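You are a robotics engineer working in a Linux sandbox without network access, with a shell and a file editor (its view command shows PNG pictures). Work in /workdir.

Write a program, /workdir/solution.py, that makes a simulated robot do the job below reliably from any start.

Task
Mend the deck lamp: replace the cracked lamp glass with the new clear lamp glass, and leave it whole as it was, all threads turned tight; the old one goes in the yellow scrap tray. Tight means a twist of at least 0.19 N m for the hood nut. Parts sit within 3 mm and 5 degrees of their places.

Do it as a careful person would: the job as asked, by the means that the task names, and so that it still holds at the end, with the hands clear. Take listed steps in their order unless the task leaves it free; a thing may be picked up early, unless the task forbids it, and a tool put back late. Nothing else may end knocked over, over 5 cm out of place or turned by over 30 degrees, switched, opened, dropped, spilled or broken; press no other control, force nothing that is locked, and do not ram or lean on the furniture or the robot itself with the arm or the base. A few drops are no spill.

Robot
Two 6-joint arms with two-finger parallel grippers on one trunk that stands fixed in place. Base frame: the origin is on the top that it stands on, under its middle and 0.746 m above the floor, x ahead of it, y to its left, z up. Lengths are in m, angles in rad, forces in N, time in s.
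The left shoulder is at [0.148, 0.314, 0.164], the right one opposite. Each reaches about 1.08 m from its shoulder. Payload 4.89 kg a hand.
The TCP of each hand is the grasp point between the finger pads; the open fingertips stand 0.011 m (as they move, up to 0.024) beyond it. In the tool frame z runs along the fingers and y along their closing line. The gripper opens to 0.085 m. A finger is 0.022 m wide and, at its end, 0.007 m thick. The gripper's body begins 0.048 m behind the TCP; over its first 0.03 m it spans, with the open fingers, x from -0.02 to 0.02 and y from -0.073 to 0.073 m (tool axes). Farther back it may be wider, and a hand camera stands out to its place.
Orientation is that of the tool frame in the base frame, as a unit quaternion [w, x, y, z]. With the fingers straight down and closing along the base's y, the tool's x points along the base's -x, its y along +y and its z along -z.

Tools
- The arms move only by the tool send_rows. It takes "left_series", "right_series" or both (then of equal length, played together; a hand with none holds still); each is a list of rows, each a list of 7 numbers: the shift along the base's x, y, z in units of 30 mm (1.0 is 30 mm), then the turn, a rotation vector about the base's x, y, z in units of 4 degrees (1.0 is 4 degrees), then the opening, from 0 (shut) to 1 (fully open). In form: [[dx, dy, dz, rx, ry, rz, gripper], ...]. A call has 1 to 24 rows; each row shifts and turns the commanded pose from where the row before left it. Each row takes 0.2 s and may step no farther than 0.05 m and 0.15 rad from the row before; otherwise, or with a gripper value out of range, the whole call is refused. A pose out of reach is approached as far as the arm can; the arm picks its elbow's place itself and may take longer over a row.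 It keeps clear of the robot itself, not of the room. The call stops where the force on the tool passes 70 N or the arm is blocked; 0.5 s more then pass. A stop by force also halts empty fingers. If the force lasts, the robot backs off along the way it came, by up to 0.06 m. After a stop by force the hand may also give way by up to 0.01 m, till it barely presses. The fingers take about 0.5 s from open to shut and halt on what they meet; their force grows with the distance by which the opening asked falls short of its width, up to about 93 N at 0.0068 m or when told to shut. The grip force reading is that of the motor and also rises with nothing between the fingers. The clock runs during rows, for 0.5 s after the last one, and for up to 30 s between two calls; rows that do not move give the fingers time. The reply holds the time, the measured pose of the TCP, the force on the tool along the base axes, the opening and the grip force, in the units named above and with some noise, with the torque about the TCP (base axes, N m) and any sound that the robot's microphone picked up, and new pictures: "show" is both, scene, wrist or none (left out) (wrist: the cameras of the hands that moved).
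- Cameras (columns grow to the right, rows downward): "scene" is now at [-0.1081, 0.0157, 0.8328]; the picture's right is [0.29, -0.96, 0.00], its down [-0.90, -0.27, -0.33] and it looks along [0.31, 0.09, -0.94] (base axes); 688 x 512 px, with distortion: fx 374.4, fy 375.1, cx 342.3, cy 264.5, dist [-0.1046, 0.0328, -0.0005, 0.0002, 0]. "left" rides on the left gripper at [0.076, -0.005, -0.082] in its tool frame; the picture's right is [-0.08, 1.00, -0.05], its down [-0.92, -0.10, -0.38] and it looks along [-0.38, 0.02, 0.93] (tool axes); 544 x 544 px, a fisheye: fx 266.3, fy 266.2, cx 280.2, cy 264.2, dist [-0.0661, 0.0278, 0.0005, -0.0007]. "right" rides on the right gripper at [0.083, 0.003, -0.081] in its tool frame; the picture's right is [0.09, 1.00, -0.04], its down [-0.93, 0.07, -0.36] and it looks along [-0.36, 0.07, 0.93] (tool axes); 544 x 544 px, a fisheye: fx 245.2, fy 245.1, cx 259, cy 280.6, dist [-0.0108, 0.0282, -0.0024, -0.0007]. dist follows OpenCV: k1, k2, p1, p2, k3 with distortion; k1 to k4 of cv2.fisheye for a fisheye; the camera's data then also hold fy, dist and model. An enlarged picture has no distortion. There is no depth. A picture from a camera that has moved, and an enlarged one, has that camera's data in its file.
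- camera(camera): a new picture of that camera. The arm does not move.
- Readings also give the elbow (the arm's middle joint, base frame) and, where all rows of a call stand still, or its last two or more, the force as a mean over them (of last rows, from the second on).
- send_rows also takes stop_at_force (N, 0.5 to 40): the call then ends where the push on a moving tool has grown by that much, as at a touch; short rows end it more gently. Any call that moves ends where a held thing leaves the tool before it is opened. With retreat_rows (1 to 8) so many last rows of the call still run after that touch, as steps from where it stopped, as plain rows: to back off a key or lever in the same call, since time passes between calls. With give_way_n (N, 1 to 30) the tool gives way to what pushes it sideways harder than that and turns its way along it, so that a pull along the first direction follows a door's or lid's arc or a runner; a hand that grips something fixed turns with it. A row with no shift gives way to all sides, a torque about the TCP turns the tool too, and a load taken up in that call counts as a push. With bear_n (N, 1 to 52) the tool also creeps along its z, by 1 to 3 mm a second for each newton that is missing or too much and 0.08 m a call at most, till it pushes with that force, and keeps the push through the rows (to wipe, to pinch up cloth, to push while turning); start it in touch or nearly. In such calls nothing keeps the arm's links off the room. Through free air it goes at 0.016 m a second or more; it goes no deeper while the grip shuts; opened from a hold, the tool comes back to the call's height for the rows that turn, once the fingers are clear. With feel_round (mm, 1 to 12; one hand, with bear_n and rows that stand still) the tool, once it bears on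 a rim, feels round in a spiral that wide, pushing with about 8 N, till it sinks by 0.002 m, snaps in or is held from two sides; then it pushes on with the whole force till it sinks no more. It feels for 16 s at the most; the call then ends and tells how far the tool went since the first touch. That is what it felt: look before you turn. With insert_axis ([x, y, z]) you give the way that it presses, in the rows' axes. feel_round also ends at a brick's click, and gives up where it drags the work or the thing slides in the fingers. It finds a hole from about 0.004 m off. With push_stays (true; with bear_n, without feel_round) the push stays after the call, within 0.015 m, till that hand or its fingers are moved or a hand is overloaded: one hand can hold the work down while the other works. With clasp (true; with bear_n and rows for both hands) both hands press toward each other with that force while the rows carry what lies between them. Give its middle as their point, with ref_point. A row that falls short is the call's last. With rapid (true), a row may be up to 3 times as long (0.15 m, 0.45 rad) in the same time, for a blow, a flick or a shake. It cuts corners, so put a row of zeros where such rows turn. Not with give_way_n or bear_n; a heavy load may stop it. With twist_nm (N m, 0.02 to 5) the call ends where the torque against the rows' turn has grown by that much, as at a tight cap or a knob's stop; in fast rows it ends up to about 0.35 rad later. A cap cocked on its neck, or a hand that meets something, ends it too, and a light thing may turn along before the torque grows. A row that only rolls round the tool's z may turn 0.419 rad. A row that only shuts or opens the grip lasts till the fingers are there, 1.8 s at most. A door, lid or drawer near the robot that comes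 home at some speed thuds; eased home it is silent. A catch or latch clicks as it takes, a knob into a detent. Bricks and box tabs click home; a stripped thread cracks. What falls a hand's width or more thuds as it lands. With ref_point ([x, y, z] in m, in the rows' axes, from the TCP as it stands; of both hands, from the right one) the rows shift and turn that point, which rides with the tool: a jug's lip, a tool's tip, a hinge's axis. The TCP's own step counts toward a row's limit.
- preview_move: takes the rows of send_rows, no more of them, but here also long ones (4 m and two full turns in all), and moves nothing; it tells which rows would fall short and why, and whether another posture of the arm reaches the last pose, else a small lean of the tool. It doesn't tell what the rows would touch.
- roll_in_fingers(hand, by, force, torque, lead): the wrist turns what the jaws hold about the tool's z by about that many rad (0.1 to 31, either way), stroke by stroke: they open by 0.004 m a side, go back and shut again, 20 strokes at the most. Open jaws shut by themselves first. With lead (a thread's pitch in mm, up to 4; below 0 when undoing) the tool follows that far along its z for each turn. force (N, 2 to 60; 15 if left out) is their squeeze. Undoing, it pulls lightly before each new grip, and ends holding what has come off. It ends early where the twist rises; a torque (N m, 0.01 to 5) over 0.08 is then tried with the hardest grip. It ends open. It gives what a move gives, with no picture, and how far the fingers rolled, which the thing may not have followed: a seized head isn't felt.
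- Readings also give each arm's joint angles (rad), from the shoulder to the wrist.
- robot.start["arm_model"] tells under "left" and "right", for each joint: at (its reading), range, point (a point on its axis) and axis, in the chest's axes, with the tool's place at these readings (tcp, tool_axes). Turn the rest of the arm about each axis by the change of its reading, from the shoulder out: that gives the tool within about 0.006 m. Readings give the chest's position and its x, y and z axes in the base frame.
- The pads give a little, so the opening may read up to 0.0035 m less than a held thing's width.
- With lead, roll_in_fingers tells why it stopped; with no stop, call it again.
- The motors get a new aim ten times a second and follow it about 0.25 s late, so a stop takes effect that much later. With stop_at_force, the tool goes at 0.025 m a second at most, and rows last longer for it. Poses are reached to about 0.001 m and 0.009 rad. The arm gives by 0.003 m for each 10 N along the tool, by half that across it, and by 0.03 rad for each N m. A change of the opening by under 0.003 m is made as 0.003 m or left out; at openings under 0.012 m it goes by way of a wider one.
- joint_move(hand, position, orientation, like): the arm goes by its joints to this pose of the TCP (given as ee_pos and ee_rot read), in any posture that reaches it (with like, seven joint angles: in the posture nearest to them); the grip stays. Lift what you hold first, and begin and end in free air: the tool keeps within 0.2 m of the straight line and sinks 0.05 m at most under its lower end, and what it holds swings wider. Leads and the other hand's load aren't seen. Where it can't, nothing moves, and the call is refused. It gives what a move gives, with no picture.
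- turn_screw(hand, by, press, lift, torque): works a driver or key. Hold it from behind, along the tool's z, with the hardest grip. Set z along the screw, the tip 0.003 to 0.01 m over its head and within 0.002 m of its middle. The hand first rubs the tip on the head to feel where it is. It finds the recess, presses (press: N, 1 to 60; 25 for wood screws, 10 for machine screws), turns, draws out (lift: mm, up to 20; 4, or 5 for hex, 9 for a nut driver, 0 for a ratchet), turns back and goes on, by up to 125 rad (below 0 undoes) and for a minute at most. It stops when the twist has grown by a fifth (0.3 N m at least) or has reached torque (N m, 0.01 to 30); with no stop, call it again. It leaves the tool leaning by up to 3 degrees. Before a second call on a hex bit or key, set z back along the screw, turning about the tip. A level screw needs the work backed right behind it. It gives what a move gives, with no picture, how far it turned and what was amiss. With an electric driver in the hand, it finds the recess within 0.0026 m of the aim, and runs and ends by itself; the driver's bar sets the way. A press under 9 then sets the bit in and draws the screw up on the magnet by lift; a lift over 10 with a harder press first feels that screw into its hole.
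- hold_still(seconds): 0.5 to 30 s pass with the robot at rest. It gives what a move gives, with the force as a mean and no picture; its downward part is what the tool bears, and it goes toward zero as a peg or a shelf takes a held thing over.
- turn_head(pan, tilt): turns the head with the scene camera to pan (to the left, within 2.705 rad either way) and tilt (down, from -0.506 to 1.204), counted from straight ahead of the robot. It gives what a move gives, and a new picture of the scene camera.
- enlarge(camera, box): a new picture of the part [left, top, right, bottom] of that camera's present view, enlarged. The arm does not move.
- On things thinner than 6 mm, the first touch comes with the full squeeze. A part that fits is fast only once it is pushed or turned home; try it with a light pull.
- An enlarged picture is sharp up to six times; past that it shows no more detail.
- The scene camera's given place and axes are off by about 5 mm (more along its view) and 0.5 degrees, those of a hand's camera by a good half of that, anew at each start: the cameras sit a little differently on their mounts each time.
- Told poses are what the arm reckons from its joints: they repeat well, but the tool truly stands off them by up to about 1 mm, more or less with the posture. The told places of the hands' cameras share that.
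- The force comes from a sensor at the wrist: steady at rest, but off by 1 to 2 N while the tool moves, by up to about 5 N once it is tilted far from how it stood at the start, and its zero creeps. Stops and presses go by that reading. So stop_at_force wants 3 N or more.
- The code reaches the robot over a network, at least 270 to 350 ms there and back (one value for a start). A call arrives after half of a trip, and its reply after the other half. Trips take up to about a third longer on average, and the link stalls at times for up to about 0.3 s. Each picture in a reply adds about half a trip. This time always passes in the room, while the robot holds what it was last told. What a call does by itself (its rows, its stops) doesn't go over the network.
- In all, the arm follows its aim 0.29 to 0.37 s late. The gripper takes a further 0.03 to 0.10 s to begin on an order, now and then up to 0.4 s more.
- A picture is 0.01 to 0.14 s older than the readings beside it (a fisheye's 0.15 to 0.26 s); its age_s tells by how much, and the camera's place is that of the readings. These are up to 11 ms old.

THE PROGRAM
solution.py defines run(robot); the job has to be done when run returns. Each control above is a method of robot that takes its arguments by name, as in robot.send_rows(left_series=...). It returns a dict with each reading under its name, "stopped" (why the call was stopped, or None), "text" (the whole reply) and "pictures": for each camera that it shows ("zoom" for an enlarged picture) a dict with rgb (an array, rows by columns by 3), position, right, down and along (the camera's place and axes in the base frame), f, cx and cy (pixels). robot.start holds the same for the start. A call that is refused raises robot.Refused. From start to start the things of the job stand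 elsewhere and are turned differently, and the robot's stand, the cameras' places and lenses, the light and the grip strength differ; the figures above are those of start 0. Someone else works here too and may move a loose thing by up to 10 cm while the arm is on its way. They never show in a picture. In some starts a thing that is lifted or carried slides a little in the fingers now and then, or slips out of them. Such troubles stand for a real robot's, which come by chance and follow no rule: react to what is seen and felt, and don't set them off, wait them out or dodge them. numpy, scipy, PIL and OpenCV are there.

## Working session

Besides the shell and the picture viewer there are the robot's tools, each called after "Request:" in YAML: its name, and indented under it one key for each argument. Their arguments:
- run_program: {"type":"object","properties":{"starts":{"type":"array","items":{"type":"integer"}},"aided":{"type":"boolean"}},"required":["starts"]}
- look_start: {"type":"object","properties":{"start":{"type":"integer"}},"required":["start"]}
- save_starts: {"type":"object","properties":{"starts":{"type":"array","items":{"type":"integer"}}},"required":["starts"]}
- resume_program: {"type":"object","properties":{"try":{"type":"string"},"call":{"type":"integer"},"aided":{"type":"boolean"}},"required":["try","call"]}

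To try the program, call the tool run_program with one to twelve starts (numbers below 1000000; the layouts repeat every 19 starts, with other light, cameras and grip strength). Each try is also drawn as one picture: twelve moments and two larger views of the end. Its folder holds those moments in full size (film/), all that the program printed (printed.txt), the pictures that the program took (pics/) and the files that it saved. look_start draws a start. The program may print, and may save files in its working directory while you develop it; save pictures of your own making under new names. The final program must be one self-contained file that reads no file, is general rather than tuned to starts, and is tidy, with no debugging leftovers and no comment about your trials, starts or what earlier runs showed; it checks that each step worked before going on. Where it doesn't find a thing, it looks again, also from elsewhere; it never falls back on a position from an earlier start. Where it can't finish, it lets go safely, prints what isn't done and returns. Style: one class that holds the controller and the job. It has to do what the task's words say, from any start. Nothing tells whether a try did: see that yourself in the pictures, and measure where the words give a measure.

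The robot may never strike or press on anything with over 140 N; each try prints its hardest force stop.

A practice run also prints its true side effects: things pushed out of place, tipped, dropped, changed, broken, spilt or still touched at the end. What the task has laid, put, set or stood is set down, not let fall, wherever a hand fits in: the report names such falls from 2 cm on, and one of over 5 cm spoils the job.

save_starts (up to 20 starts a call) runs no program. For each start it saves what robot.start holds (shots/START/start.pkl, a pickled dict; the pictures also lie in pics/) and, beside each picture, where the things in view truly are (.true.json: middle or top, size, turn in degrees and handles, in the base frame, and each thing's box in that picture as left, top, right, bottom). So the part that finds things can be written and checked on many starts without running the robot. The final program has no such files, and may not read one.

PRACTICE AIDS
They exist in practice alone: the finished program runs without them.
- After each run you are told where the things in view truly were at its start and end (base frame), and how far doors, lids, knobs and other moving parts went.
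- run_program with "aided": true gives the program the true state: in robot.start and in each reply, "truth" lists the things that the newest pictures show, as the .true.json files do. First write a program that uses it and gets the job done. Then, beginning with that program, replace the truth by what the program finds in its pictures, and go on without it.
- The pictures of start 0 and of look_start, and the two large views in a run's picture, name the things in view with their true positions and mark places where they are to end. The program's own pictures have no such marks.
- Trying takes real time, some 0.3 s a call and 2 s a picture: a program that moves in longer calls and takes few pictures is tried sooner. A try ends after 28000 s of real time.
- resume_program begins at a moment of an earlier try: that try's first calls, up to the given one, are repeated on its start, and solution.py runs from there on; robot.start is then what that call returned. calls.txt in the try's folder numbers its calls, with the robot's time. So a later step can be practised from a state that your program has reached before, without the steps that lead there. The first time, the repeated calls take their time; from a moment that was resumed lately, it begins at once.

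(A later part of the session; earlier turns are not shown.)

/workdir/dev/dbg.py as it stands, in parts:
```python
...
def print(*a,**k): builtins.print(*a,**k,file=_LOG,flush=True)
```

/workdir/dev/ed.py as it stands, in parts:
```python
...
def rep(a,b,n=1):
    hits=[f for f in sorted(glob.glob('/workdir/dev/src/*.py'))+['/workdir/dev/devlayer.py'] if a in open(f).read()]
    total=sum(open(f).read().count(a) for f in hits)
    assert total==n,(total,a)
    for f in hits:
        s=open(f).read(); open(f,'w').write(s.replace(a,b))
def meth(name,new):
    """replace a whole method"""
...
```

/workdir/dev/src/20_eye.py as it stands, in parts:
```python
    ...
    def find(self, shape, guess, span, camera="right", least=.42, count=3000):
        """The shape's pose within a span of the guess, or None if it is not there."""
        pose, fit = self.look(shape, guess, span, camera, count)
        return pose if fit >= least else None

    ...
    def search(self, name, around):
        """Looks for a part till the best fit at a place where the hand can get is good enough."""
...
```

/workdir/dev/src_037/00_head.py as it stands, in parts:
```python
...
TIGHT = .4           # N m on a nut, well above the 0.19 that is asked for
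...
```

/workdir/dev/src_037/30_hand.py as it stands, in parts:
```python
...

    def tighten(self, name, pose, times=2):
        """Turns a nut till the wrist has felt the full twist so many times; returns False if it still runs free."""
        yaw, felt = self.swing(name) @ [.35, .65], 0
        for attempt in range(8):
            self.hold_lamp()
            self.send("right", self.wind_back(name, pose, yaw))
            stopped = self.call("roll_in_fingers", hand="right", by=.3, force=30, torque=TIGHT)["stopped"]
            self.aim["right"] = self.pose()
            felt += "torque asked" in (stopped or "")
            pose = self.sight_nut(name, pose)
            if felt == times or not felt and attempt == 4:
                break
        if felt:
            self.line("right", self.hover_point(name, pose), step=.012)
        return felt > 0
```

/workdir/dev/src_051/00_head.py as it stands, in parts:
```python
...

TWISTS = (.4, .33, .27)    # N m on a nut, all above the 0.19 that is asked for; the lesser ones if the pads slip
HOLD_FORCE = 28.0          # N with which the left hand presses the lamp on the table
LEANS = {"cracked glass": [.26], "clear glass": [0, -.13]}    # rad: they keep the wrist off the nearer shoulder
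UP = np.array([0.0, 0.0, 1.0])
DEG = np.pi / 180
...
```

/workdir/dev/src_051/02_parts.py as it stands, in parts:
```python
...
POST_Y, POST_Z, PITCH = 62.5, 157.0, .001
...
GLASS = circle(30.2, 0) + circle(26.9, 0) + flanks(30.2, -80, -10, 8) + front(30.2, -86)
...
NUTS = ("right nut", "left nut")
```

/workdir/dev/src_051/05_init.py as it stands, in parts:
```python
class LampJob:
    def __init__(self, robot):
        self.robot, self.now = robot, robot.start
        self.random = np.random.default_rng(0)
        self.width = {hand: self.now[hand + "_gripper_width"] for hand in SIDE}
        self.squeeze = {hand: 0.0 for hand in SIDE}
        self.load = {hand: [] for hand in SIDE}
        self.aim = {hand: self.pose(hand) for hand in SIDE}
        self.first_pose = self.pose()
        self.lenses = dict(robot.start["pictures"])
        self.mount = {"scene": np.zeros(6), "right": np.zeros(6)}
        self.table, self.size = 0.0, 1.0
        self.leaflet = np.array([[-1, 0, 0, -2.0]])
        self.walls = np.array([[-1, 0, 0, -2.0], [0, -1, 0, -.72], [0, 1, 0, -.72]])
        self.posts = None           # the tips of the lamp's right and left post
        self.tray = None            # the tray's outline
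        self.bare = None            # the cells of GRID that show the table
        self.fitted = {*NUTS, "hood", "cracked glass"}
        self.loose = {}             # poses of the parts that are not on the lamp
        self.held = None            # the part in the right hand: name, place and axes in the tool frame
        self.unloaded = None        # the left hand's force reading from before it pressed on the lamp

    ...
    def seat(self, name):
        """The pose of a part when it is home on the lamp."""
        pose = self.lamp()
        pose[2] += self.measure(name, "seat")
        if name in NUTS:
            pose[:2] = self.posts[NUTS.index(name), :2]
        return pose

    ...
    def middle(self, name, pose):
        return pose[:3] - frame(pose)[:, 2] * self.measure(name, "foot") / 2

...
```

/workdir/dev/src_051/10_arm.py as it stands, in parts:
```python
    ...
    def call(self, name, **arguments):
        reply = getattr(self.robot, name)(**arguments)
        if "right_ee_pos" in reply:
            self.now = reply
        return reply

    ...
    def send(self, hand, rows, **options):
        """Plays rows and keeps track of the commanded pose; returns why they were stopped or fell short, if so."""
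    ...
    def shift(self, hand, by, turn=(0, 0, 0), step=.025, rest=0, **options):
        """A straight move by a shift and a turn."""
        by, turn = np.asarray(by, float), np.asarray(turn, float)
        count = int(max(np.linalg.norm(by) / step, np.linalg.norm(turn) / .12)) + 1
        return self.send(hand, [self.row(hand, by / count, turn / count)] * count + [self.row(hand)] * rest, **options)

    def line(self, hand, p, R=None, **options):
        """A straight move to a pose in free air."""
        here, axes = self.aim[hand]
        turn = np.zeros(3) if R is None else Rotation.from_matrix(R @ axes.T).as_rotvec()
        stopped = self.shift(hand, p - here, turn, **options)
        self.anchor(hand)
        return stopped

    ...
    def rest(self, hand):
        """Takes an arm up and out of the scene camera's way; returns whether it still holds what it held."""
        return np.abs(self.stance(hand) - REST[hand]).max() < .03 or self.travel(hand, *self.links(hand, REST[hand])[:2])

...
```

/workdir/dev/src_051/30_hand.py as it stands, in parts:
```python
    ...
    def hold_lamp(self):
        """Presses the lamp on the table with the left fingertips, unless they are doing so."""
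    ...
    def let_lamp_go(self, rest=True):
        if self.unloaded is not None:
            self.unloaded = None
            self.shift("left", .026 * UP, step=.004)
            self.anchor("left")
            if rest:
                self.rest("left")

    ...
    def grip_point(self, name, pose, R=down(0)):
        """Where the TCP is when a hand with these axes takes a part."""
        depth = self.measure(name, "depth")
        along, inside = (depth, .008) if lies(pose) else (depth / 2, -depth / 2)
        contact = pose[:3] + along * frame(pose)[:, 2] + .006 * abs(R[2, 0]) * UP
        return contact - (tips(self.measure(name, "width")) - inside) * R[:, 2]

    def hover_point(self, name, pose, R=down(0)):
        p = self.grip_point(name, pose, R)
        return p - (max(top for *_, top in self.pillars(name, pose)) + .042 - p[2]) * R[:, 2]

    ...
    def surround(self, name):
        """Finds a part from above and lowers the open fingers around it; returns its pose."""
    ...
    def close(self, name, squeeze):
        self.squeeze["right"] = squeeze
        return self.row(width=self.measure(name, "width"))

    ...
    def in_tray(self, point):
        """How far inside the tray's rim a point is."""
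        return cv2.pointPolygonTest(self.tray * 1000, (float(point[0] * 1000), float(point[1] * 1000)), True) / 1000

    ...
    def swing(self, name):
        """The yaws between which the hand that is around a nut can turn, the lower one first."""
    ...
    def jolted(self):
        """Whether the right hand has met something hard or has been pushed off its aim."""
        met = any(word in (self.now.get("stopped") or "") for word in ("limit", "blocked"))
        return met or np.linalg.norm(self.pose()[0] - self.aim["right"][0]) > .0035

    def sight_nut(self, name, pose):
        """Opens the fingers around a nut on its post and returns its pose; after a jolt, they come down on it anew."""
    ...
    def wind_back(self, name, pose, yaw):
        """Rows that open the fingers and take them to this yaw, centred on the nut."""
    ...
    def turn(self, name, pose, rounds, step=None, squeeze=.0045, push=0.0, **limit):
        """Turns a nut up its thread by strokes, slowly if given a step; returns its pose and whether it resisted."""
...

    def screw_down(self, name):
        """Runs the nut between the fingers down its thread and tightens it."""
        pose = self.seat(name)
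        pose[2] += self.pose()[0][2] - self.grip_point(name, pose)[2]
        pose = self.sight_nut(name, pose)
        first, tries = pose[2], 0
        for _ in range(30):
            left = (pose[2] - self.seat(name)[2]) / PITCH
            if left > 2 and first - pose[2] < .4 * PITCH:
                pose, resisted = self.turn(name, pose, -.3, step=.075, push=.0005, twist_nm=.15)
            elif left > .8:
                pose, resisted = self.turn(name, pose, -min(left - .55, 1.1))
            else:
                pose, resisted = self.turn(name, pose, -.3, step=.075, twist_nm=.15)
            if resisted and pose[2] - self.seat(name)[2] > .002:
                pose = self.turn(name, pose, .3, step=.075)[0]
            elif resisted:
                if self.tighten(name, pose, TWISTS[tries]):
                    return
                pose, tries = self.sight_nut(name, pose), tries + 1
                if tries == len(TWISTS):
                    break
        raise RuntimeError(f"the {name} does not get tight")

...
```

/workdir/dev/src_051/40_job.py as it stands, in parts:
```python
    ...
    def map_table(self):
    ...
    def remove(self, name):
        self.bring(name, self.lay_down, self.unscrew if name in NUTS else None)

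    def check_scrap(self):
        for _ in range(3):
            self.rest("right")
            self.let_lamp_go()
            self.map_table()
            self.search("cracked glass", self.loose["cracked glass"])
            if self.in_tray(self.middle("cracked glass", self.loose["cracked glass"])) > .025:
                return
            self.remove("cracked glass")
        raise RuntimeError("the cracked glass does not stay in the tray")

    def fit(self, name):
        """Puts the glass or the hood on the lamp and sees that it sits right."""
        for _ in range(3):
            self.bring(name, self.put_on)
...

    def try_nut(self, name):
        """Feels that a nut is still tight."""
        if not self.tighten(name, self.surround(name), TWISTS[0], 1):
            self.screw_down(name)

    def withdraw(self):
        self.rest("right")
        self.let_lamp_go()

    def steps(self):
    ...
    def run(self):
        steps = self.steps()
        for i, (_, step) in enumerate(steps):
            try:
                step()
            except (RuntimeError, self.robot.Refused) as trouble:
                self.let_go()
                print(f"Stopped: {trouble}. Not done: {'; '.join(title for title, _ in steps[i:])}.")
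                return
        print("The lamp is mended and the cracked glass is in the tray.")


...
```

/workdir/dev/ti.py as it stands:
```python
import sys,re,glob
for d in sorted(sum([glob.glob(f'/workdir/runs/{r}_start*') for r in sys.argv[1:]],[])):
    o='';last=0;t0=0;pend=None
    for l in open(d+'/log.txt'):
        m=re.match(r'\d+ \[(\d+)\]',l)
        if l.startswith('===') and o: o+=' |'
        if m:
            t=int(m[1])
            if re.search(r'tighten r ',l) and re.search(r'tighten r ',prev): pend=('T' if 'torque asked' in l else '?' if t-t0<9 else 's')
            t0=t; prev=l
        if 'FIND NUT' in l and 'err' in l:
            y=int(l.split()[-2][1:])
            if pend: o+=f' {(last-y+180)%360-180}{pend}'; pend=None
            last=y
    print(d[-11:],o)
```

```bash
cd /workdir/dev; for d in ../runs/0{44,47,51}_start*; do echo "## $d"; awk '/^=== 8/,/^=== 9/' $d/log.txt | grep FIND | head -4 | cut -c1-170; done
```

```text
## ../runs/044_start60
222   FIND GLASS s ok 0.76 [81.8 -211.9 81.2] a[-90.1 0.0 0.0] s0.962 d[2.1 0.4 0.0] err[1.8 0.1 -4.8] y-90 t0
223   FIND GLASS s ok 0.78 [81.5 -212.3 81.2] a[-90.1 0.0 0.0] s0.962 d[-0.2 -0.3 0.0] err[1.5 -0.3 -4.8] y-90 t0
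## ../runs/044_start61
226   FIND GLASS s ok 0.90 [146.0 -147.1 84.3] a[-90.1 0.0 0.0] s0.998 d[1.5 -2.9 0.0] err[2.0 -2.1 -4.7] y-90 t0
227   FIND GLASS s ok 0.76 [146.0 -147.4 84.3] a[-90.1 0.0 0.0] s0.998 d[-0.1 -0.3 0.0] err[2.0 -2.4 -4.7] y-90 t0
## ../runs/044_start62
217   FIND GLASS s ok 0.69 [125.5 -183.4 73.1] a[-90.0 0.0 0.0] s0.905 d[2.0 -0.2 0.0] err[1.5 -0.4 -3.9] y-60 t0
218   FIND GLASS s ok 0.75 [125.5 -183.4 73.1] a[-90.0 0.0 0.0] s0.905 d[-0.0 -0.1 0.0] err[1.5 -0.4 -3.9] y-60 t0
## ../runs/044_start64
229   FIND GLASS s ok 0.76 [40.6 -221.4 70.6] a[-90.1 0.0 0.0] s0.862 d[0.4 -1.0 0.0] err[0.6 -0.4 -3.4] y-112 t0
230   FIND GLASS s ok 0.73 [40.3 -221.5 70.6] a[-90.1 0.0 0.0] s0.862 d[-0.2 -0.1 0.0] err[0.3 -0.5 -3.4] y-112 t0
## ../runs/044_start65
244   FIND GLASS s ok 0.50 [105.5 -221.7 78.7] a[-90.2 0.0 0.0] s0.954 d[1.8 -2.0 0.0] err[1.5 -2.7 -4.3] y-100 t0
245   FIND GLASS s ok 0.62 [105.5 -222.1 78.7] a[-90.2 0.0 0.0] s0.954 d[-0.0 -0.3 0.0] err[1.5 -3.1 -4.3] y-100 t0
## ../runs/044_start67
224   FIND GLASS s ok 0.87 [99.6 -184.6 74.6] a[-89.6 0.0 0.0] s0.872 d[2.9 -1.7 0.0] err[3.6 -0.6 -3.4] y-98 t0
225   FIND GLASS s ok 0.80 [99.6 -184.7 74.6] a[-89.6 0.0 0.0] s0.872 d[-0.0 -0.1 0.0] err[3.6 -0.7 -3.4] y-98 t0
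## ../runs/044_start68
243   FIND GLASS s ok 0.84 [92.7 -197.1 72.8] a[-89.7 0.0 0.0] s0.954 d[0.7 2.8 0.0] err[1.7 2.9 -4.2] y-119 t0
244   FIND GLASS s ok 0.83 [92.6 -197.1 72.8] a[-89.7 0.0 0.0] s0.954 d[-0.1 0.0 0.0] err[1.6 2.9 -4.2] y-119 t0
## ../runs/044_start69
248   FIND GLASS s ok 0.91 [95.2 -149.9 70.7] a[-89.8 0.0 0.0] s0.877 d[3.3 -2.5 0.0] err[4.2 -2.9 -3.3] y-60 t0
249   FIND GLASS s ok 0.80 [95.1 -150.2 70.7] a[-89.8 0.0 0.0] s0.877 d[-0.0 -0.2 0.0] err[4.1 -3.2 -3.3] y-60 t0
## ../runs/044_start70
218   FIND GLASS s ok 0.88 [133.4 -144.5 78.5] a[-89.8 0.0 0.0] s0.987 d[1.2 -0.3 0.0] err[1.4 0.5 -3.5] y-90 t0
219   FIND GLASS s ok 0.84 [133.5 -144.7 78.5] a[-89.8 0.0 0.0] s0.987 d[0.1 -0.2 0.0] err[1.5 0.3 -3.5] y-90 t0
## ../runs/044_start71
289   FIND GLASS s ok 0.79 [168.1 -36.9 66.8] a[-90.1 0.0 0.0] s0.885 d[0.4 -1.2 0.0] err[1.1 -0.9 -4.2] y-89 t0
290   FIND GLASS s ok 0.77 [168.1 -37.1 66.8] a[-90.1 0.0 0.0] s0.885 d[0.0 -0.1 0.0] err[1.1 -1.1 -4.2] y-89 t0
## ../runs/044_start73
273   FIND GLASS s ok 0.85 [181.1 -106.6 71.5] a[-90.2 0.0 0.0] s0.920 d[1.1 -2.2 0.0] err[1.1 -1.6 -4.5] y-91 t0
274   FIND GLASS s ok 0.78 [181.2 -107.0 71.5] a[-90.2 0.0 0.0] s0.920 d[0.1 -0.4 0.0] err[1.2 -2.0 -4.5] y-91 t0
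## ../runs/047_start123
286   FIND GLASS s ok 0.89 [124.6 -141.6 71.3] a[-90.4 0.0 0.0] s0.909 d[-0.2 -2.1 0.0] err[-0.4 -1.6 -3.7] y-60 t0
287   FIND GLASS s ok 0.81 [124.5 -141.8 71.3] a[-90.4 0.0 0.0] s0.909 d[-0.0 -0.1 0.0] err[-0.5 -1.8 -3.7] y-60 t0
## ../runs/047_start66
294   FIND GLASS s ok 0.93 [132.0 -140.5 71.0] a[-90.2 0.0 0.0] s0.910 d[3.8 -1.1 0.0] err[3.0 -0.5 -4.0] y-63 t0
295   FIND GLASS s ok 0.89 [132.1 -140.7 71.0] a[-90.2 0.0 0.0] s0.910 d[0.0 -0.1 0.0] err[3.1 -0.7 -4.0] y-63 t0
## ../runs/047_start74
226   FIND GLASS s ok 0.89 [144.5 -170.1 79.6] a[-89.9 0.0 0.0] s0.991 d[0.6 -1.6 0.0] err[0.5 -1.1 -3.4] y-89 t0
227   FIND GLASS s ok 0.74 [144.3 -170.4 79.6] a[-89.9 0.0 0.0] s0.991 d[-0.2 -0.3 0.0] err[0.3 -1.4 -3.4] y-89 t0
## ../runs/047_start75
234   FIND GLASS s ok 0.84 [120.9 -169.8 81.6] a[-89.8 0.0 0.0] s0.991 d[0.4 -1.6 0.0] err[-0.1 -1.8 -3.4] y-90 t0
235   FIND GLASS s ok 0.78 [120.8 -169.9 81.6] a[-89.8 0.0 0.0] s0.991 d[-0.1 -0.1 0.0] err[-0.2 -1.9 -3.4] y-90 t0
## ../runs/047_start76
## ../runs/047_start77
231   FIND GLASS s ok 0.90 [172.5 -131.6 79.7] a[-90.3 0.0 0.0] s0.947 d[1.1 0.4 0.0] err[1.5 0.4 -3.3] y-61 t0
232   FIND GLASS s ok 0.90 [172.6 -132.1 79.7] a[-90.3 0.0 0.0] s0.947 d[0.1 -0.4 0.0] err[1.6 -0.1 -3.3] y-61 t0
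## ../runs/047_start78
218   FIND GLASS s ok 0.78 [186.9 -55.8 77.2] a[-90.0 0.0 0.0] s0.917 d[2.9 -0.2 0.0] err[2.9 0.2 -3.8] y-90 t0
219   FIND GLASS s ok 0.76 [186.9 -56.0 77.2] a[-90.0 0.0 0.0] s0.917 d[-0.0 -0.1 0.0] err[2.9 0.0 -3.8] y-90 t0
## ../runs/051_start76
274   FIND GLASS s ok 0.90 [173.5 -115.2 68.6] a[-90.0 0.0 0.0] s0.880 d[1.5 0.5 0.0] err[1.5 -0.2 -5.4] y-65 t0
275   FIND GLASS s ok 0.91 [173.5 -115.5 68.6] a[-90.0 0.0 0.0] s0.880 d[-0.1 -0.2 0.0] err[1.5 -0.5 -5.4] y-65 t0
## ../runs/051_start79
217   FIND GLASS s ok 0.64 [70.8 -218.0 82.0] a[-89.7 0.0 0.0] s0.962 d[-1.1 -3.1 0.0] err[-1.2 -3.0 -4.0] y-69 t0
218   FIND GLASS s ok 0.53 [70.3 -218.2 82.0] a[-89.7 0.0 0.0] s0.962 d[-0.6 -0.2 0.0] err[-1.7 -3.2 -4.0] y-69 t0
219   FIND GLASS s ok 0.59 [70.6 -218.1 82.0] a[-89.7 0.0 0.0] s0.962 d[-1.3 -3.2 0.0] err[-1.4 -3.1 -4.0] y-69 t0
220   FIND GLASS s ok 0.53 [70.2 -218.2 82.0] a[-89.7 0.0 0.0] s0.962 d[-0.3 -0.1 0.0] err[-1.8 -3.2 -4.0] y-69 t0
## ../runs/051_start80
234   FIND GLASS s ok 0.93 [148.1 -144.5 83.9] a[-89.9 0.0 0.0] s0.998 d[3.7 0.0 0.0] err[3.1 -0.5 -5.1] y-90 t0
235   FIND GLASS s ok 0.88 [148.0 -144.7 83.9] a[-89.9 0.0 0.0] s0.998 d[-0.0 -0.2 0.0] err[3.0 -0.7 -5.1] y-90 t0
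## ../runs/051_start81
221   FIND GLASS s ok 0.85 [129.0 -185.7 73.7] a[-89.9 0.0 0.0] s0.907 d[1.3 -1.4 0.0] err[2.0 -1.7 -3.3] y-60 t0
222   FIND GLASS s ok 0.86 [128.9 -185.8 73.7] a[-89.9 0.0 0.0] s0.907 d[-0.1 -0.1 0.0] err[1.9 -1.8 -3.3] y-60 t0
## ../runs/051_start82
255   FIND GLASS s ok 0.89 [134.8 -148.2 83.1] a[-90.1 0.0 0.0] s1.001 d[-0.9 -0.4 0.0] err[-0.2 0.8 -3.9] y-90 t0
256   FIND GLASS s ok 0.87 [134.8 -148.4 83.1] a[-90.1 0.0 0.0] s1.001 d[0.0 -0.2 0.0] err[-0.2 0.6 -3.9] y-90 t0
## ../runs/051_start83
232   FIND GLASS s ok 0.83 [25.6 -218.6 70.2] a[-59.9 0.0 0.0] s0.860 d[-2.5 0.9 0.0] err[-2.4 1.4 -3.8] y-90 t0
233   FIND GLASS s ok 0.83 [25.7 -218.9 70.2] a[-59.9 0.0 0.0] s0.860 d[0.1 -0.3 0.0] err[-2.3 1.1 -3.8] y-90 t0
## ../runs/051_start84
246   FIND GLASS s ok 0.58 [106.2 -216.4 79.4] a[-90.0 0.0 0.0] s0.950 d[2.1 -0.4 0.0] err[3.2 0.6 -3.6] y-100 t0
247   FIND GLASS s ok 0.66 [105.9 -216.5 79.4] a[-90.0 0.0 0.0] s0.950 d[-0.3 -0.2 0.0] err[2.9 0.5 -3.6] y-100 t0
## ../runs/051_start86
234   FIND GLASS s ok 0.90 [102.0 -189.6 74.1] a[-90.0 0.0 0.0] s0.872 d[2.7 -1.7 0.0] err[2.0 -1.6 -3.9] y-60 t0
235   FIND GLASS s ok 0.82 [102.0 -189.8 74.1] a[-90.0 0.0 0.0] s0.872 d[-0.0 -0.3 0.0] err[2.0 -1.8 -3.9] y-60 t0
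## ../runs/051_start87
262   FIND GLASS s ok 0.83 [93.6 -210.0 72.7] a[-90.0 0.0 0.0] s0.954 d[-2.6 -1.6 0.0] err[-2.4 -2.0 -4.3] y-90 t0
263   FIND GLASS s ok 0.71 [93.5 -210.2 72.7] a[-90.0 0.0 0.0] s0.954 d[-0.1 -0.2 0.0] err[-2.5 -2.2 -4.3] y-90 t0
## ../runs/051_start88
255   FIND GLASS s ok 0.90 [90.1 -149.4 70.7] a[-90.1 0.0 0.0] s0.873 d[2.4 -1.3 0.0] err[2.1 -1.4 -3.3] y-60 t0
256   FIND GLASS s ok 0.85 [90.1 -149.7 70.7] a[-90.1 0.0 0.0] s0.873 d[0.0 -0.3 0.0] err[2.1 -1.7 -3.3] y-60 t0
## ../runs/051_start90
256   FIND GLASS s ok 0.81 [168.9 -30.3 66.9] a[-90.2 0.0 0.0] s0.883 d[0.9 1.9 0.0] err[1.9 1.7 -4.1] y-90 t0
257   FIND GLASS s ok 0.83 [168.7 -30.4 66.9] a[-90.2 0.0 0.0] s0.883 d[-0.1 -0.2 0.0] err[1.7 1.6 -4.1] y-90 t0
## ../runs/051_start92
257   FIND GLASS s ok 0.90 [186.0 -106.5 71.8] a[-90.2 0.0 0.0] s0.921 d[1.4 -2.8 0.0] err[2.0 -1.5 -4.2] y-69 t0
258   FIND GLASS s ok 0.81 [186.2 -106.8 71.8] a[-90.2 0.0 0.0] s0.921 d[0.2 -0.3 0.0] err[2.2 -1.8 -4.2] y-69 t0
```

```bash
cd /workdir/dev; python3 ti.py 044 047 051; for d in ../runs/051_start{86,82,79}; do grep -E "sight_nut.open" $d/log.txt | tail -25 | grep -oE " T-?[0-9.]+" | tr '\n' ' '; echo; done
```

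```text
044_start60  25T 0T | 10T 2T | 0T |
044_start61  9T -1T | 16T 1T | -7T |
044_start62  16? 6T 3T | 10T 4T | 4T |
044_start64  8T 22T | 11T 5T | 5T |
044_start65  6s 7T 4T | 8T 3T | 3T |
044_start67  3T 3T | 11T 0T | 4T |
044_start68  13T 1T | 14? 4T 5T | 1T |
044_start69  24T -1T | 20T 10T | 1T |
044_start70  9T 4T | 15T 2T | 3T |
044_start71  22T 2T | 27T 0s 0s 0s 0? 0s 1T | 2T |
044_start73  17? 6T 3T | 11T 1T | -5T |
47_start123  16? 17? 3T 2T | 8T 2T | 1T |
047_start66  6T 5T | 16T -2T | 5T |
047_start74  20T 2T | 5? 1? 0? 0? 0? 3T -3T | 1T |
047_start75  15T 3T | 9T 10T | 2T |
047_start76 
047_start77  17? 16T 2T | 19T -4T | 2T |
047_start78  11s 3T 4T | 7s 9? 3T 2T | 10T |
051_start76  11T 11? 2T | 17T 7T | 2T |
051_start79  12T 3T | 16T 1T | 0T |
051_start80  9T 13T | 10T 10T | 0T |
051_start81  16? 3T 5T | 25T 2T | 6T |
051_start82  31T -2T | 11T -1s 0? 0? 0? 0? 0s 0? | 1T |
051_start83  17? 9T 4T | 11T 3T | 10T |
051_start84  19T 2T | 9? 2T 0T | 2T |
051_start86  28T -1? 0? 0? 0? 0? 0? 0? | 4? 0s 0? 0? 0s 0? 1? 0? 0? 1? 0? 0? 0? 0? 0?
051_start87  8? 8T 3T | 13T 4T | 3T |
051_start88  17? 9T 3T | 10T 4T | 0T |
051_start90  7? 8T 9T | 11T 4T | 5T |
051_start92  8T 5T | 17T -6T | 3T |
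 T0.03  T0.02  T0.02  T0.03  T0.02  T0.04  T0.03  T0.01  T0.02  T0.02  T0.03  T0.02  T0.03  T0.03  T0.02  T0.02  T0.03  T0.03  T0.02  T0.03  T0.03  T0.03  T0.03  T0.02  T0.03 
 T0.03  T0.03  T0.03  T0.03  T0.03  T0.03  T0.04  T0.02  T0.03  T0.02  T0.03  T0.02  T0.02  T0.04  T0.02  T0.03  T0.04  T0.02  T0.02  T0.03  T0.02  T0.02  T0.04  T0.02  T0.05 
 T0.03  T0.0  T0.02  T0.0  T0.0  T0.02  T0.02  T0.01  T0.0  T0.0  T0.02  T0.0  T0.01  T0.02  T0.0  T-0.01  T0.02  T0.0  T-0.01  T0.01  T0.0  T-0.01  T-0.01  T-0.02  T0.0 
```

```bash
cd /workdir/dev; cat > e9.py <<'EOF'
from ed import *
rep('''TWISTS = (.4, .33, .27)    # N m on a nut, all above the 0.19 that is asked for; the lesser ones if the pads slip
''','''TWIST, TIGHT = .4, .25     # N m on a nut: what is aimed at, and the least that counts (0.19 is asked for)
''')
rep('''        self.loose = {}             # poses''','''        self.tight = set()          # the nuts that were felt to be tight
        self.loose = {}             # poses''')
meth('screw_down','''
    def screw_down(self, name):
        """Runs the nut between the fingers down its thread and tightens it."""
        pose = self.seat(name)
        pose[2] += self.pose()[0][2] - self.grip_point(name, pose)[2]
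        pose = self.sight_nut(name, pose)
        first, tries = pose[2], 0
        for _ in range(30):
            left = (pose[2] - self.seat(name)[2]) / PITCH
            if left > 2 and first - pose[2] < .4 * PITCH:
                pose, resisted = self.turn(name, pose, -.3, step=.075, push=.0005, twist_nm=.15)
            elif left > .8:
                pose, resisted = self.turn(name, pose, -min(left - .55, 1.1))
            else:
                pose, resisted = self.turn(name, pose, -.3, step=.075, twist_nm=.15)
            if resisted and pose[2] - self.seat(name)[2] > .002:
                pose = self.turn(name, pose, .3, step=.075)[0]
            elif resisted:
                pose, tries = self.tighten(name, pose), tries + 1
                if name in self.tight or tries == 3:
                    break
        self.line("right", self.hover_point(name, pose), step=.012)
''')
meth('tighten','''
    def tighten(self, name, pose, times=2):
        """Turns a nut till the wrist has felt it tight so many times; returns its pose."""
        yaw, felt = self.swing(name) @ [.35, .65], 0
        self.tight.discard(name)
        for stroke in [self.roll_tight] * 3 + [self.inch_tight, self.roll_tight, self.inch_tight]:
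            self.hold_lamp()
            self.send("right", self.wind_back(name, pose, yaw))
            if stroke(name):
                self.tight.add(name)
                felt += 1
            pose = self.sight_nut(name, pose)
            if felt == times:
                break
        return pose

    def roll_tight(self, _):
        """One stroke that ends at the twist aimed at; returns whether it did."""
        stopped = self.call("roll_in_fingers", hand="right", by=.3, force=30, torque=TWIST)["stopped"]
        self.aim["right"] = self.pose()
        return "torque asked" in (stopped or "")

    def inch_tight(self, name):
        """One stroke for pads that slip: small steps with the hardest grip; returns whether the twist got high enough."""
        zero, most = self.now["right_wrist_torque"][2], 0.0
        self.send("right", [self.close(name, .012)])
        for _ in range(12):
            if self.shift("right", [0, 0, 0], -1.7 * DEG * UP) or self.jolted():
                return False
            most = max(most, self.now["right_wrist_torque"][2] - zero)
            if most > (TIGHT + TWIST) / 2:
                break
        return most >= TIGHT
''')
meth('try_nut','''
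    def try_nut(self, name):
        """Feels that a nut is still tight."""
        pose = self.tighten(name, self.surround(name), 1)
        if name in self.tight:
            self.line("right", self.hover_point(name, pose), step=.012)
        else:
            self.screw_down(name)
''')
meth('check_scrap','''
    def check_scrap(self):
        name = "cracked glass"
        for _ in range(3):
            self.rest("right")
            self.let_lamp_go()
            self.map_table()
            if self.find(GLASS, self.loose[name], [.008, .008, .003], "scene", .45) is None:
                self.search(name, self.loose[name])
            if self.in_tray(self.middle(name, self.loose[name])) > .025:
                return
            self.remove(name)
        raise RuntimeError(f"the {name} does not stay in the tray")
''')
rep('''        print("The lamp is mended and the cracked glass is in the tray.")
''','''        slack = " and the ".join(name for name in NUTS if name not in self.tight)
        print(f"Not done: the {slack} did not feel tight." if slack else "The lamp is mended and the cracked glass is in the tray.")
''')
EOF
python3 e9.py; tail -c 300 src/30_hand.py | cat -A | tail -4; head -3 src/40_job.py;  python3 mk.py
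```

```text
            most = max(most, self.now["right_wrist_torque"][2] - zero)$
            if most > (TIGHT + TWIST) / 2:$
                break$
        return most >= TIGHT$

    # ---------------------------------------------------------------- the job

1534 lines
```

Request:
run_program:
  starts: [86,79,71,82,74,93,94,96,97,98,99,100]
  aided: true

```text
start 86: the program ran to its end; ended at 1151 s after 526 calls; force stops 0; side effects: none; picture: runs/053_start86/film.png
truly, at the start (base frame, m): clear lamp glass middle [0.237, 0.158, 0.037], turned -116.0 degrees; lamp hood middle [0.151, 0.033, 0.14], turned -96.0 degrees; hood nut middle [0.156, 0.087, 0.13], turned -96.0 degrees; hood nut middle [0.145, -0.022, 0.13], turned -96.0 degrees; cracked lamp glass middle [0.151, 0.033, 0.08], turned -96.0 degrees; yellow scrap tray top [0.109, -0.202, 0.003], turned -128.0 degrees; leaflet middle [0.437, 0.025, 0.129], turned -107.0 degrees
truly, at the end (base frame, m): clear lamp glass middle [0.151, 0.032, 0.08], turned -123.0 degrees; lamp hood middle [0.151, 0.032, 0.14], turned -97.0 degrees; hood nut middle [0.157, 0.085, 0.13], turned 13.0 degrees; hood nut middle [0.144, -0.023, 0.13], turned -20.0 degrees; cracked lamp glass middle [0.096, -0.184, 0.041], turned -61.0 degrees; yellow scrap tray top [0.109, -0.202, 0.003], turned -128.0 degrees
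The lamp is mended and the cracked glass is in the tray.

start 79: the program ran to its end; ended at 610 s after 302 calls; force stops 0; side effects: none; picture: runs/053_start79/film.png
truly, at the start (base frame, m): clear lamp glass middle [0.142, 0.208, 0.04], turned -124.0 degrees; lamp hood middle [0.137, 0.054, 0.154], turned -91.0 degrees; hood nut middle [0.138, 0.115, 0.143], turned -91.0 degrees; hood nut middle [0.137, -0.006, 0.143], turned -91.0 degrees; cracked lamp glass middle [0.137, 0.054, 0.088], turned -91.0 degrees; yellow scrap tray top [0.095, -0.238, 0.003], turned -105.0 degrees; leaflet middle [0.476, 0.133, 0.123], turned -91.0 degrees
truly, at the end (base frame, m): clear lamp glass middle [0.036, 0.132, 0.027], turned -51.0 degrees; lamp hood middle [0.296, -0.16, 0.03], turned -119.0 degrees; hood nut middle [0.265, -0.032, 0.006], turned -40.0 degrees; hood nut middle [0.2, -0.08, 0.006], turned -47.0 degrees; cracked lamp glass middle [0.08, -0.216, 0.044], turned -89.0 degrees; yellow scrap tray top [0.095, -0.238, 0.003], turned -105.0 degrees; deck lamp middle [0.14, 0.054, 0.074], turned -90.0 degrees; scrap tray middle [0.095, -0.238, 0.014], turned -105.0 degrees; leaflet middle [0.476, 0.133, 0.123], turned -91.0 degrees
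Stopped: the clear glass cannot be stood up. Not done: put on the clear glass; put on the hood; screw on the right nut; screw on the left nut; try the right nut once more; take the hands away.

start 71: the program ran to its end; ended at 1289 s after 543 calls; force stops 0; side effects: none; picture: runs/053_start71/film.png
truly, at the start (base frame, m): clear lamp glass middle [0.082, 0.29, 0.029], turned -122.0 degrees; lamp hood middle [0.14, 0.143, 0.133], turned -90.0 degrees; hood nut middle [0.141, 0.198, 0.123], turned -90.0 degrees; hood nut middle [0.14, 0.087, 0.123], turned -90.0 degrees; cracked lamp glass middle [0.14, 0.143, 0.073], turned -90.0 degrees; yellow scrap tray top [0.166, -0.035, -0.005], turned -93.0 degrees; leaflet middle [0.425, 0.096, 0.114], turned -72.0 degrees; scrap tray middle [0.166, -0.035, 0.007], turned -93.0 degrees; deck lamp middle [0.14, 0.143, 0.06], turned -90.0 degrees
truly, at the end (base frame, m): clear lamp glass middle [0.145, 0.137, 0.073], turned -128.0 degrees; lamp hood middle [0.145, 0.138, 0.133], turned -95.0 degrees; hood nut middle [0.151, 0.193, 0.124], turned -164.0 degrees; hood nut middle [0.141, 0.083, 0.124], turned 112.0 degrees; cracked lamp glass middle [0.168, -0.037, 0.033], turned -90.0 degrees
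The lamp is mended and the cracked glass is in the tray.

start 82: the program ran to its end; ended at 1128 s after 499 calls; force stops 0; side effects: none; picture: runs/053_start82/film.png
truly, at the start (base frame, m): clear lamp glass middle [0.172, 0.339, 0.04], turned -89.0 degrees; lamp hood middle [0.134, 0.138, 0.158], turned -89.0 degrees; hood nut middle [0.133, 0.201, 0.147], turned -89.0 degrees; hood nut middle [0.135, 0.076, 0.147], turned -89.0 degrees; cracked lamp glass middle [0.134, 0.138, 0.089], turned -89.0 degrees; yellow scrap tray top [0.138, -0.152, 0.0], turned -89.0 degrees; leaflet middle [0.433, 0.142, 0.13], turned -89.0 degrees
truly, at the end (base frame, m): clear lamp glass middle [0.138, 0.137, 0.089], turned -118.0 degrees; lamp hood middle [0.139, 0.138, 0.158], turned -88.0 degrees; hood nut middle [0.138, 0.2, 0.147], turned -114.0 degrees; hood nut middle [0.139, 0.074, 0.147], turned -153.0 degrees; cracked lamp glass middle [0.14, -0.148, 0.044], turned -89.0 degrees; yellow scrap tray top [0.138, -0.152, 0.0], turned -89.0 degrees
The lamp is mended and the cracked glass is in the tray.

start 74: the program ran to its end; ended at 1097 s after 483 calls; force stops 0; side effects: none; picture: runs/053_start74/film.png
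truly, at the start (base frame, m): clear lamp glass middle [0.211, 0.318, 0.036], turned -94.0 degrees; lamp hood middle [0.156, 0.121, 0.154], turned -94.0 degrees; hood nut middle [0.161, 0.184, 0.143], turned -94.0 degrees; hood nut middle [0.151, 0.059, 0.143], turned -94.0 degrees; cracked lamp glass middle [0.156, 0.121, 0.086], turned -94.0 degrees; yellow scrap tray top [0.135, -0.168, -0.003], turned -94.0 degrees; leaflet middle [0.454, 0.099, 0.123], turned -94.0 degrees; deck lamp middle [0.156, 0.121, 0.071], turned -94.0 degrees
truly, at the end (base frame, m): clear lamp glass middle [0.159, 0.117, 0.086], turned -131.0 degrees; lamp hood middle [0.16, 0.117, 0.154], turned -97.0 degrees; hood nut middle [0.168, 0.178, 0.143], turned 146.0 degrees; hood nut middle [0.152, 0.055, 0.143], turned 113.0 degrees; cracked lamp glass middle [0.144, -0.168, 0.04], turned -119.0 degrees; yellow scrap tray top [0.135, -0.168, -0.003], turned -94.0 degrees
The lamp is mended and the cracked glass is in the tray.

start 93: the program ran to its end; ended at 947 s after 470 calls; force stops 0; side effects: none; picture: runs/053_start93/film.png
truly, at the start (base frame, m): clear lamp glass middle [0.211, 0.318, 0.036], turned -94.0 degrees; lamp hood middle [0.156, 0.121, 0.154], turned -94.0 degrees; hood nut middle [0.161, 0.183, 0.143], turned -94.0 degrees; hood nut middle [0.152, 0.059, 0.143], turned -94.0 degrees; cracked lamp glass middle [0.156, 0.121, 0.086], turned -94.0 degrees; yellow scrap tray top [0.135, -0.168, -0.003], turned -94.0 degrees; leaflet middle [0.454, 0.099, 0.123], turned -94.0 degrees
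truly, at the end (base frame, m): clear lamp glass middle [0.159, 0.12, 0.086], turned -98.0 degrees; lamp hood middle [0.158, 0.121, 0.154], turned -94.0 degrees; hood nut middle [0.154, 0.058, 0.143], turned -115.0 degrees; hood nut middle [0.186, -0.09, 0.006], turned -18.0 degrees; cracked lamp glass middle [0.133, -0.166, 0.04], turned -118.0 degrees; yellow scrap tray top [0.134, -0.17, -0.003], turned -95.0 degrees
Stopped: the fingers do not get around the left nut. Not done: screw on the left nut; try the right nut once more; take the hands away.

start 94: the program ran to its end; ended at 574 s after 254 calls; force stops 0; side effects: none; picture: runs/053_start94/film.png
truly, at the start (base frame, m): clear lamp glass middle [0.196, 0.318, 0.038], turned -94.0 degrees; lamp hood middle [0.142, 0.121, 0.156], turned -94.0 degrees; hood nut middle [0.147, 0.183, 0.145], turned -94.0 degrees; hood nut middle [0.138, 0.059, 0.145], turned -94.0 degrees; cracked lamp glass middle [0.142, 0.121, 0.088], turned -94.0 degrees; yellow scrap tray top [0.121, -0.168, 0.0], turned -94.0 degrees; leaflet middle [0.44, 0.1, 0.122], turned -94.0 degrees; deck lamp middle [0.142, 0.121, 0.073], turned -94.0 degrees
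truly, at the end (base frame, m): clear lamp glass middle [0.196, 0.318, 0.038], turned -94.0 degrees; lamp hood middle [0.313, -0.191, 0.028], turned -120.0 degrees; hood nut middle [0.264, 0.016, 0.003], turned 100.0 degrees; hood nut middle [0.2, -0.016, 0.003], turned -39.0 degrees; cracked lamp glass middle [0.389, -0.284, 0.038], turned -176.0 degrees; yellow scrap tray top [0.121, -0.168, 0.0], turned -94.0 degrees; deck lamp middle [0.146, 0.119, 0.073], turned -94.0 degrees; scrap tray middle [0.121, -0.168, 0.011], turned -94.0 degrees; leaflet middle [0.44, 0.1, 0.122], turned -94.0 degrees
Stopped: the cracked glass cannot be set down. Not done: take off the cracked glass; see the cracked glass in the tray; put on the clear glass; put on the hood; screw on the right nut; screw on the left nut; try the right nut once more; take the hands away.

start 96: the program ran to its end; ended at 1115 s after 511 calls; force stops 0; side effects: none; picture: runs/053_start96/film.png
truly, at the start (base frame, m): clear lamp glass middle [0.157, 0.331, 0.039], turned -136.0 degrees; lamp hood middle [0.164, 0.126, 0.151], turned -96.0 degrees; hood nut middle [0.171, 0.185, 0.14], turned -96.0 degrees; hood nut middle [0.157, 0.067, 0.14], turned -96.0 degrees; cracked lamp glass middle [0.164, 0.126, 0.086], turned -96.0 degrees; yellow scrap tray top [0.168, -0.135, 0.002], turned -78.0 degrees; leaflet middle [0.491, 0.193, 0.133], turned -100.0 degrees; deck lamp middle [0.164, 0.126, 0.072], turned -96.0 degrees
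truly, at the end (base frame, m): clear lamp glass middle [0.165, 0.125, 0.086], turned -143.0 degrees; lamp hood middle [0.166, 0.126, 0.151], turned -96.0 degrees; hood nut middle [0.172, 0.185, 0.14], turned -77.0 degrees; hood nut middle [0.159, 0.067, 0.14], turned -123.0 degrees; cracked lamp glass middle [0.161, -0.135, 0.043], turned -64.0 degrees; yellow scrap tray top [0.168, -0.135, 0.002], turned -78.0 degrees
The lamp is mended and the cracked glass is in the tray.

start 97: the program ran to its end; ended at 1078 s after 487 calls; force stops 0; side effects: none; picture: runs/053_start97/film.png
truly, at the start (base frame, m): clear lamp glass middle [0.262, 0.318, 0.037], turned -65.0 degrees; lamp hood middle [0.137, 0.129, 0.146], turned -94.0 degrees; hood nut middle [0.142, 0.187, 0.136], turned -94.0 degrees; hood nut middle [0.133, 0.072, 0.136], turned -94.0 degrees; cracked lamp glass middle [0.137, 0.129, 0.083], turned -94.0 degrees; yellow scrap tray top [0.177, -0.057, 0.002], turned -97.0 degrees; leaflet middle [0.427, 0.07, 0.14], turned -102.0 degrees; deck lamp middle [0.137, 0.129, 0.07], turned -94.0 degrees; scrap tray middle [0.177, -0.057, 0.014], turned -97.0 degrees
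truly, at the end (base frame, m): clear lamp glass middle [0.14, 0.127, 0.083], turned -70.0 degrees; lamp hood middle [0.139, 0.127, 0.146], turned -95.0 degrees; hood nut middle [0.144, 0.185, 0.136], turned -120.0 degrees; hood nut middle [0.135, 0.071, 0.136], turned -164.0 degrees; cracked lamp glass middle [0.18, -0.055, 0.042], turned -61.0 degrees
The lamp is mended and the cracked glass is in the tray.

start 98: the program ran to its end; ended at 1033 s after 452 calls; force stops 0; side effects: none; picture: runs/053_start98/film.png
truly, at the start (base frame, m): clear lamp glass middle [0.142, 0.208, 0.04], turned -124.0 degrees; lamp hood middle [0.137, 0.054, 0.154], turned -91.0 degrees; hood nut middle [0.138, 0.115, 0.143], turned -91.0 degrees; hood nut middle [0.137, -0.006, 0.143], turned -91.0 degrees; cracked lamp glass middle [0.137, 0.054, 0.088], turned -91.0 degrees; yellow scrap tray top [0.095, -0.238, 0.003], turned -105.0 degrees; leaflet middle [0.476, 0.133, 0.123], turned -91.0 degrees
truly, at the end (base frame, m): clear lamp glass middle [0.139, 0.051, 0.088], turned -158.0 degrees; lamp hood middle [0.138, 0.051, 0.154], turned -94.0 degrees; hood nut middle [0.142, 0.111, 0.143], turned -148.0 degrees; hood nut middle [0.134, -0.009, 0.143], turned -160.0 degrees; cracked lamp glass middle [0.079, -0.209, 0.044], turned -90.0 degrees; yellow scrap tray top [0.095, -0.238, 0.003], turned -105.0 degrees
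The lamp is mended and the cracked glass is in the tray.

start 99: the program ran to its end; ended at 1128 s after 490 calls; force stops 0; side effects: none; picture: runs/053_start99/film.png
truly, at the start (base frame, m): clear lamp glass middle [0.187, 0.347, 0.041], turned -91.0 degrees; lamp hood middle [0.145, 0.147, 0.159], turned -91.0 degrees; hood nut middle [0.146, 0.209, 0.148], turned -91.0 degrees; hood nut middle [0.145, 0.085, 0.148], turned -91.0 degrees; cracked lamp glass middle [0.145, 0.147, 0.091], turned -91.0 degrees; yellow scrap tray top [0.142, -0.143, 0.003], turned -91.0 degrees; leaflet middle [0.444, 0.144, 0.122], turned -91.0 degrees; deck lamp middle [0.145, 0.147, 0.076], turned -91.0 degrees
truly, at the end (base frame, m): clear lamp glass middle [0.146, 0.145, 0.091], turned -122.0 degrees; lamp hood middle [0.147, 0.144, 0.159], turned -92.0 degrees; hood nut middle [0.149, 0.206, 0.148], turned -129.0 degrees; hood nut middle [0.144, 0.082, 0.148], turned 119.0 degrees; cracked lamp glass middle [0.144, -0.145, 0.046], turned -90.0 degrees; yellow scrap tray top [0.142, -0.143, 0.003], turned -91.0 degrees
The lamp is mended and the cracked glass is in the tray.

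start 100: the program ran to its end; ended at 1160 s after 550 calls; force stops 0; side effects: none; picture: runs/053_start100/film.png
truly, at the start (base frame, m): clear lamp glass middle [0.076, 0.186, 0.034], turned -101.0 degrees; lamp hood middle [0.142, 0.046, 0.141], turned -94.0 degrees; hood nut middle [0.147, 0.103, 0.131], turned -94.0 degrees; hood nut middle [0.138, -0.011, 0.131], turned -94.0 degrees; cracked lamp glass middle [0.142, 0.046, 0.079], turned -94.0 degrees; yellow scrap tray top [0.124, -0.188, -0.001], turned -88.0 degrees; leaflet middle [0.372, 0.068, 0.126], turned -100.0 degrees
truly, at the end (base frame, m): clear lamp glass middle [0.142, 0.045, 0.079], turned -104.0 degrees; lamp hood middle [0.142, 0.045, 0.141], turned -96.0 degrees; hood nut middle [0.149, 0.101, 0.131], turned -169.0 degrees; hood nut middle [0.137, -0.012, 0.131], turned -168.0 degrees; cracked lamp glass middle [0.129, -0.188, 0.038], turned -83.0 degrees; yellow scrap tray top [0.124, -0.188, -0.001], turned -88.0 degrees
The lamp is mended and the cracked glass is in the tray.
```

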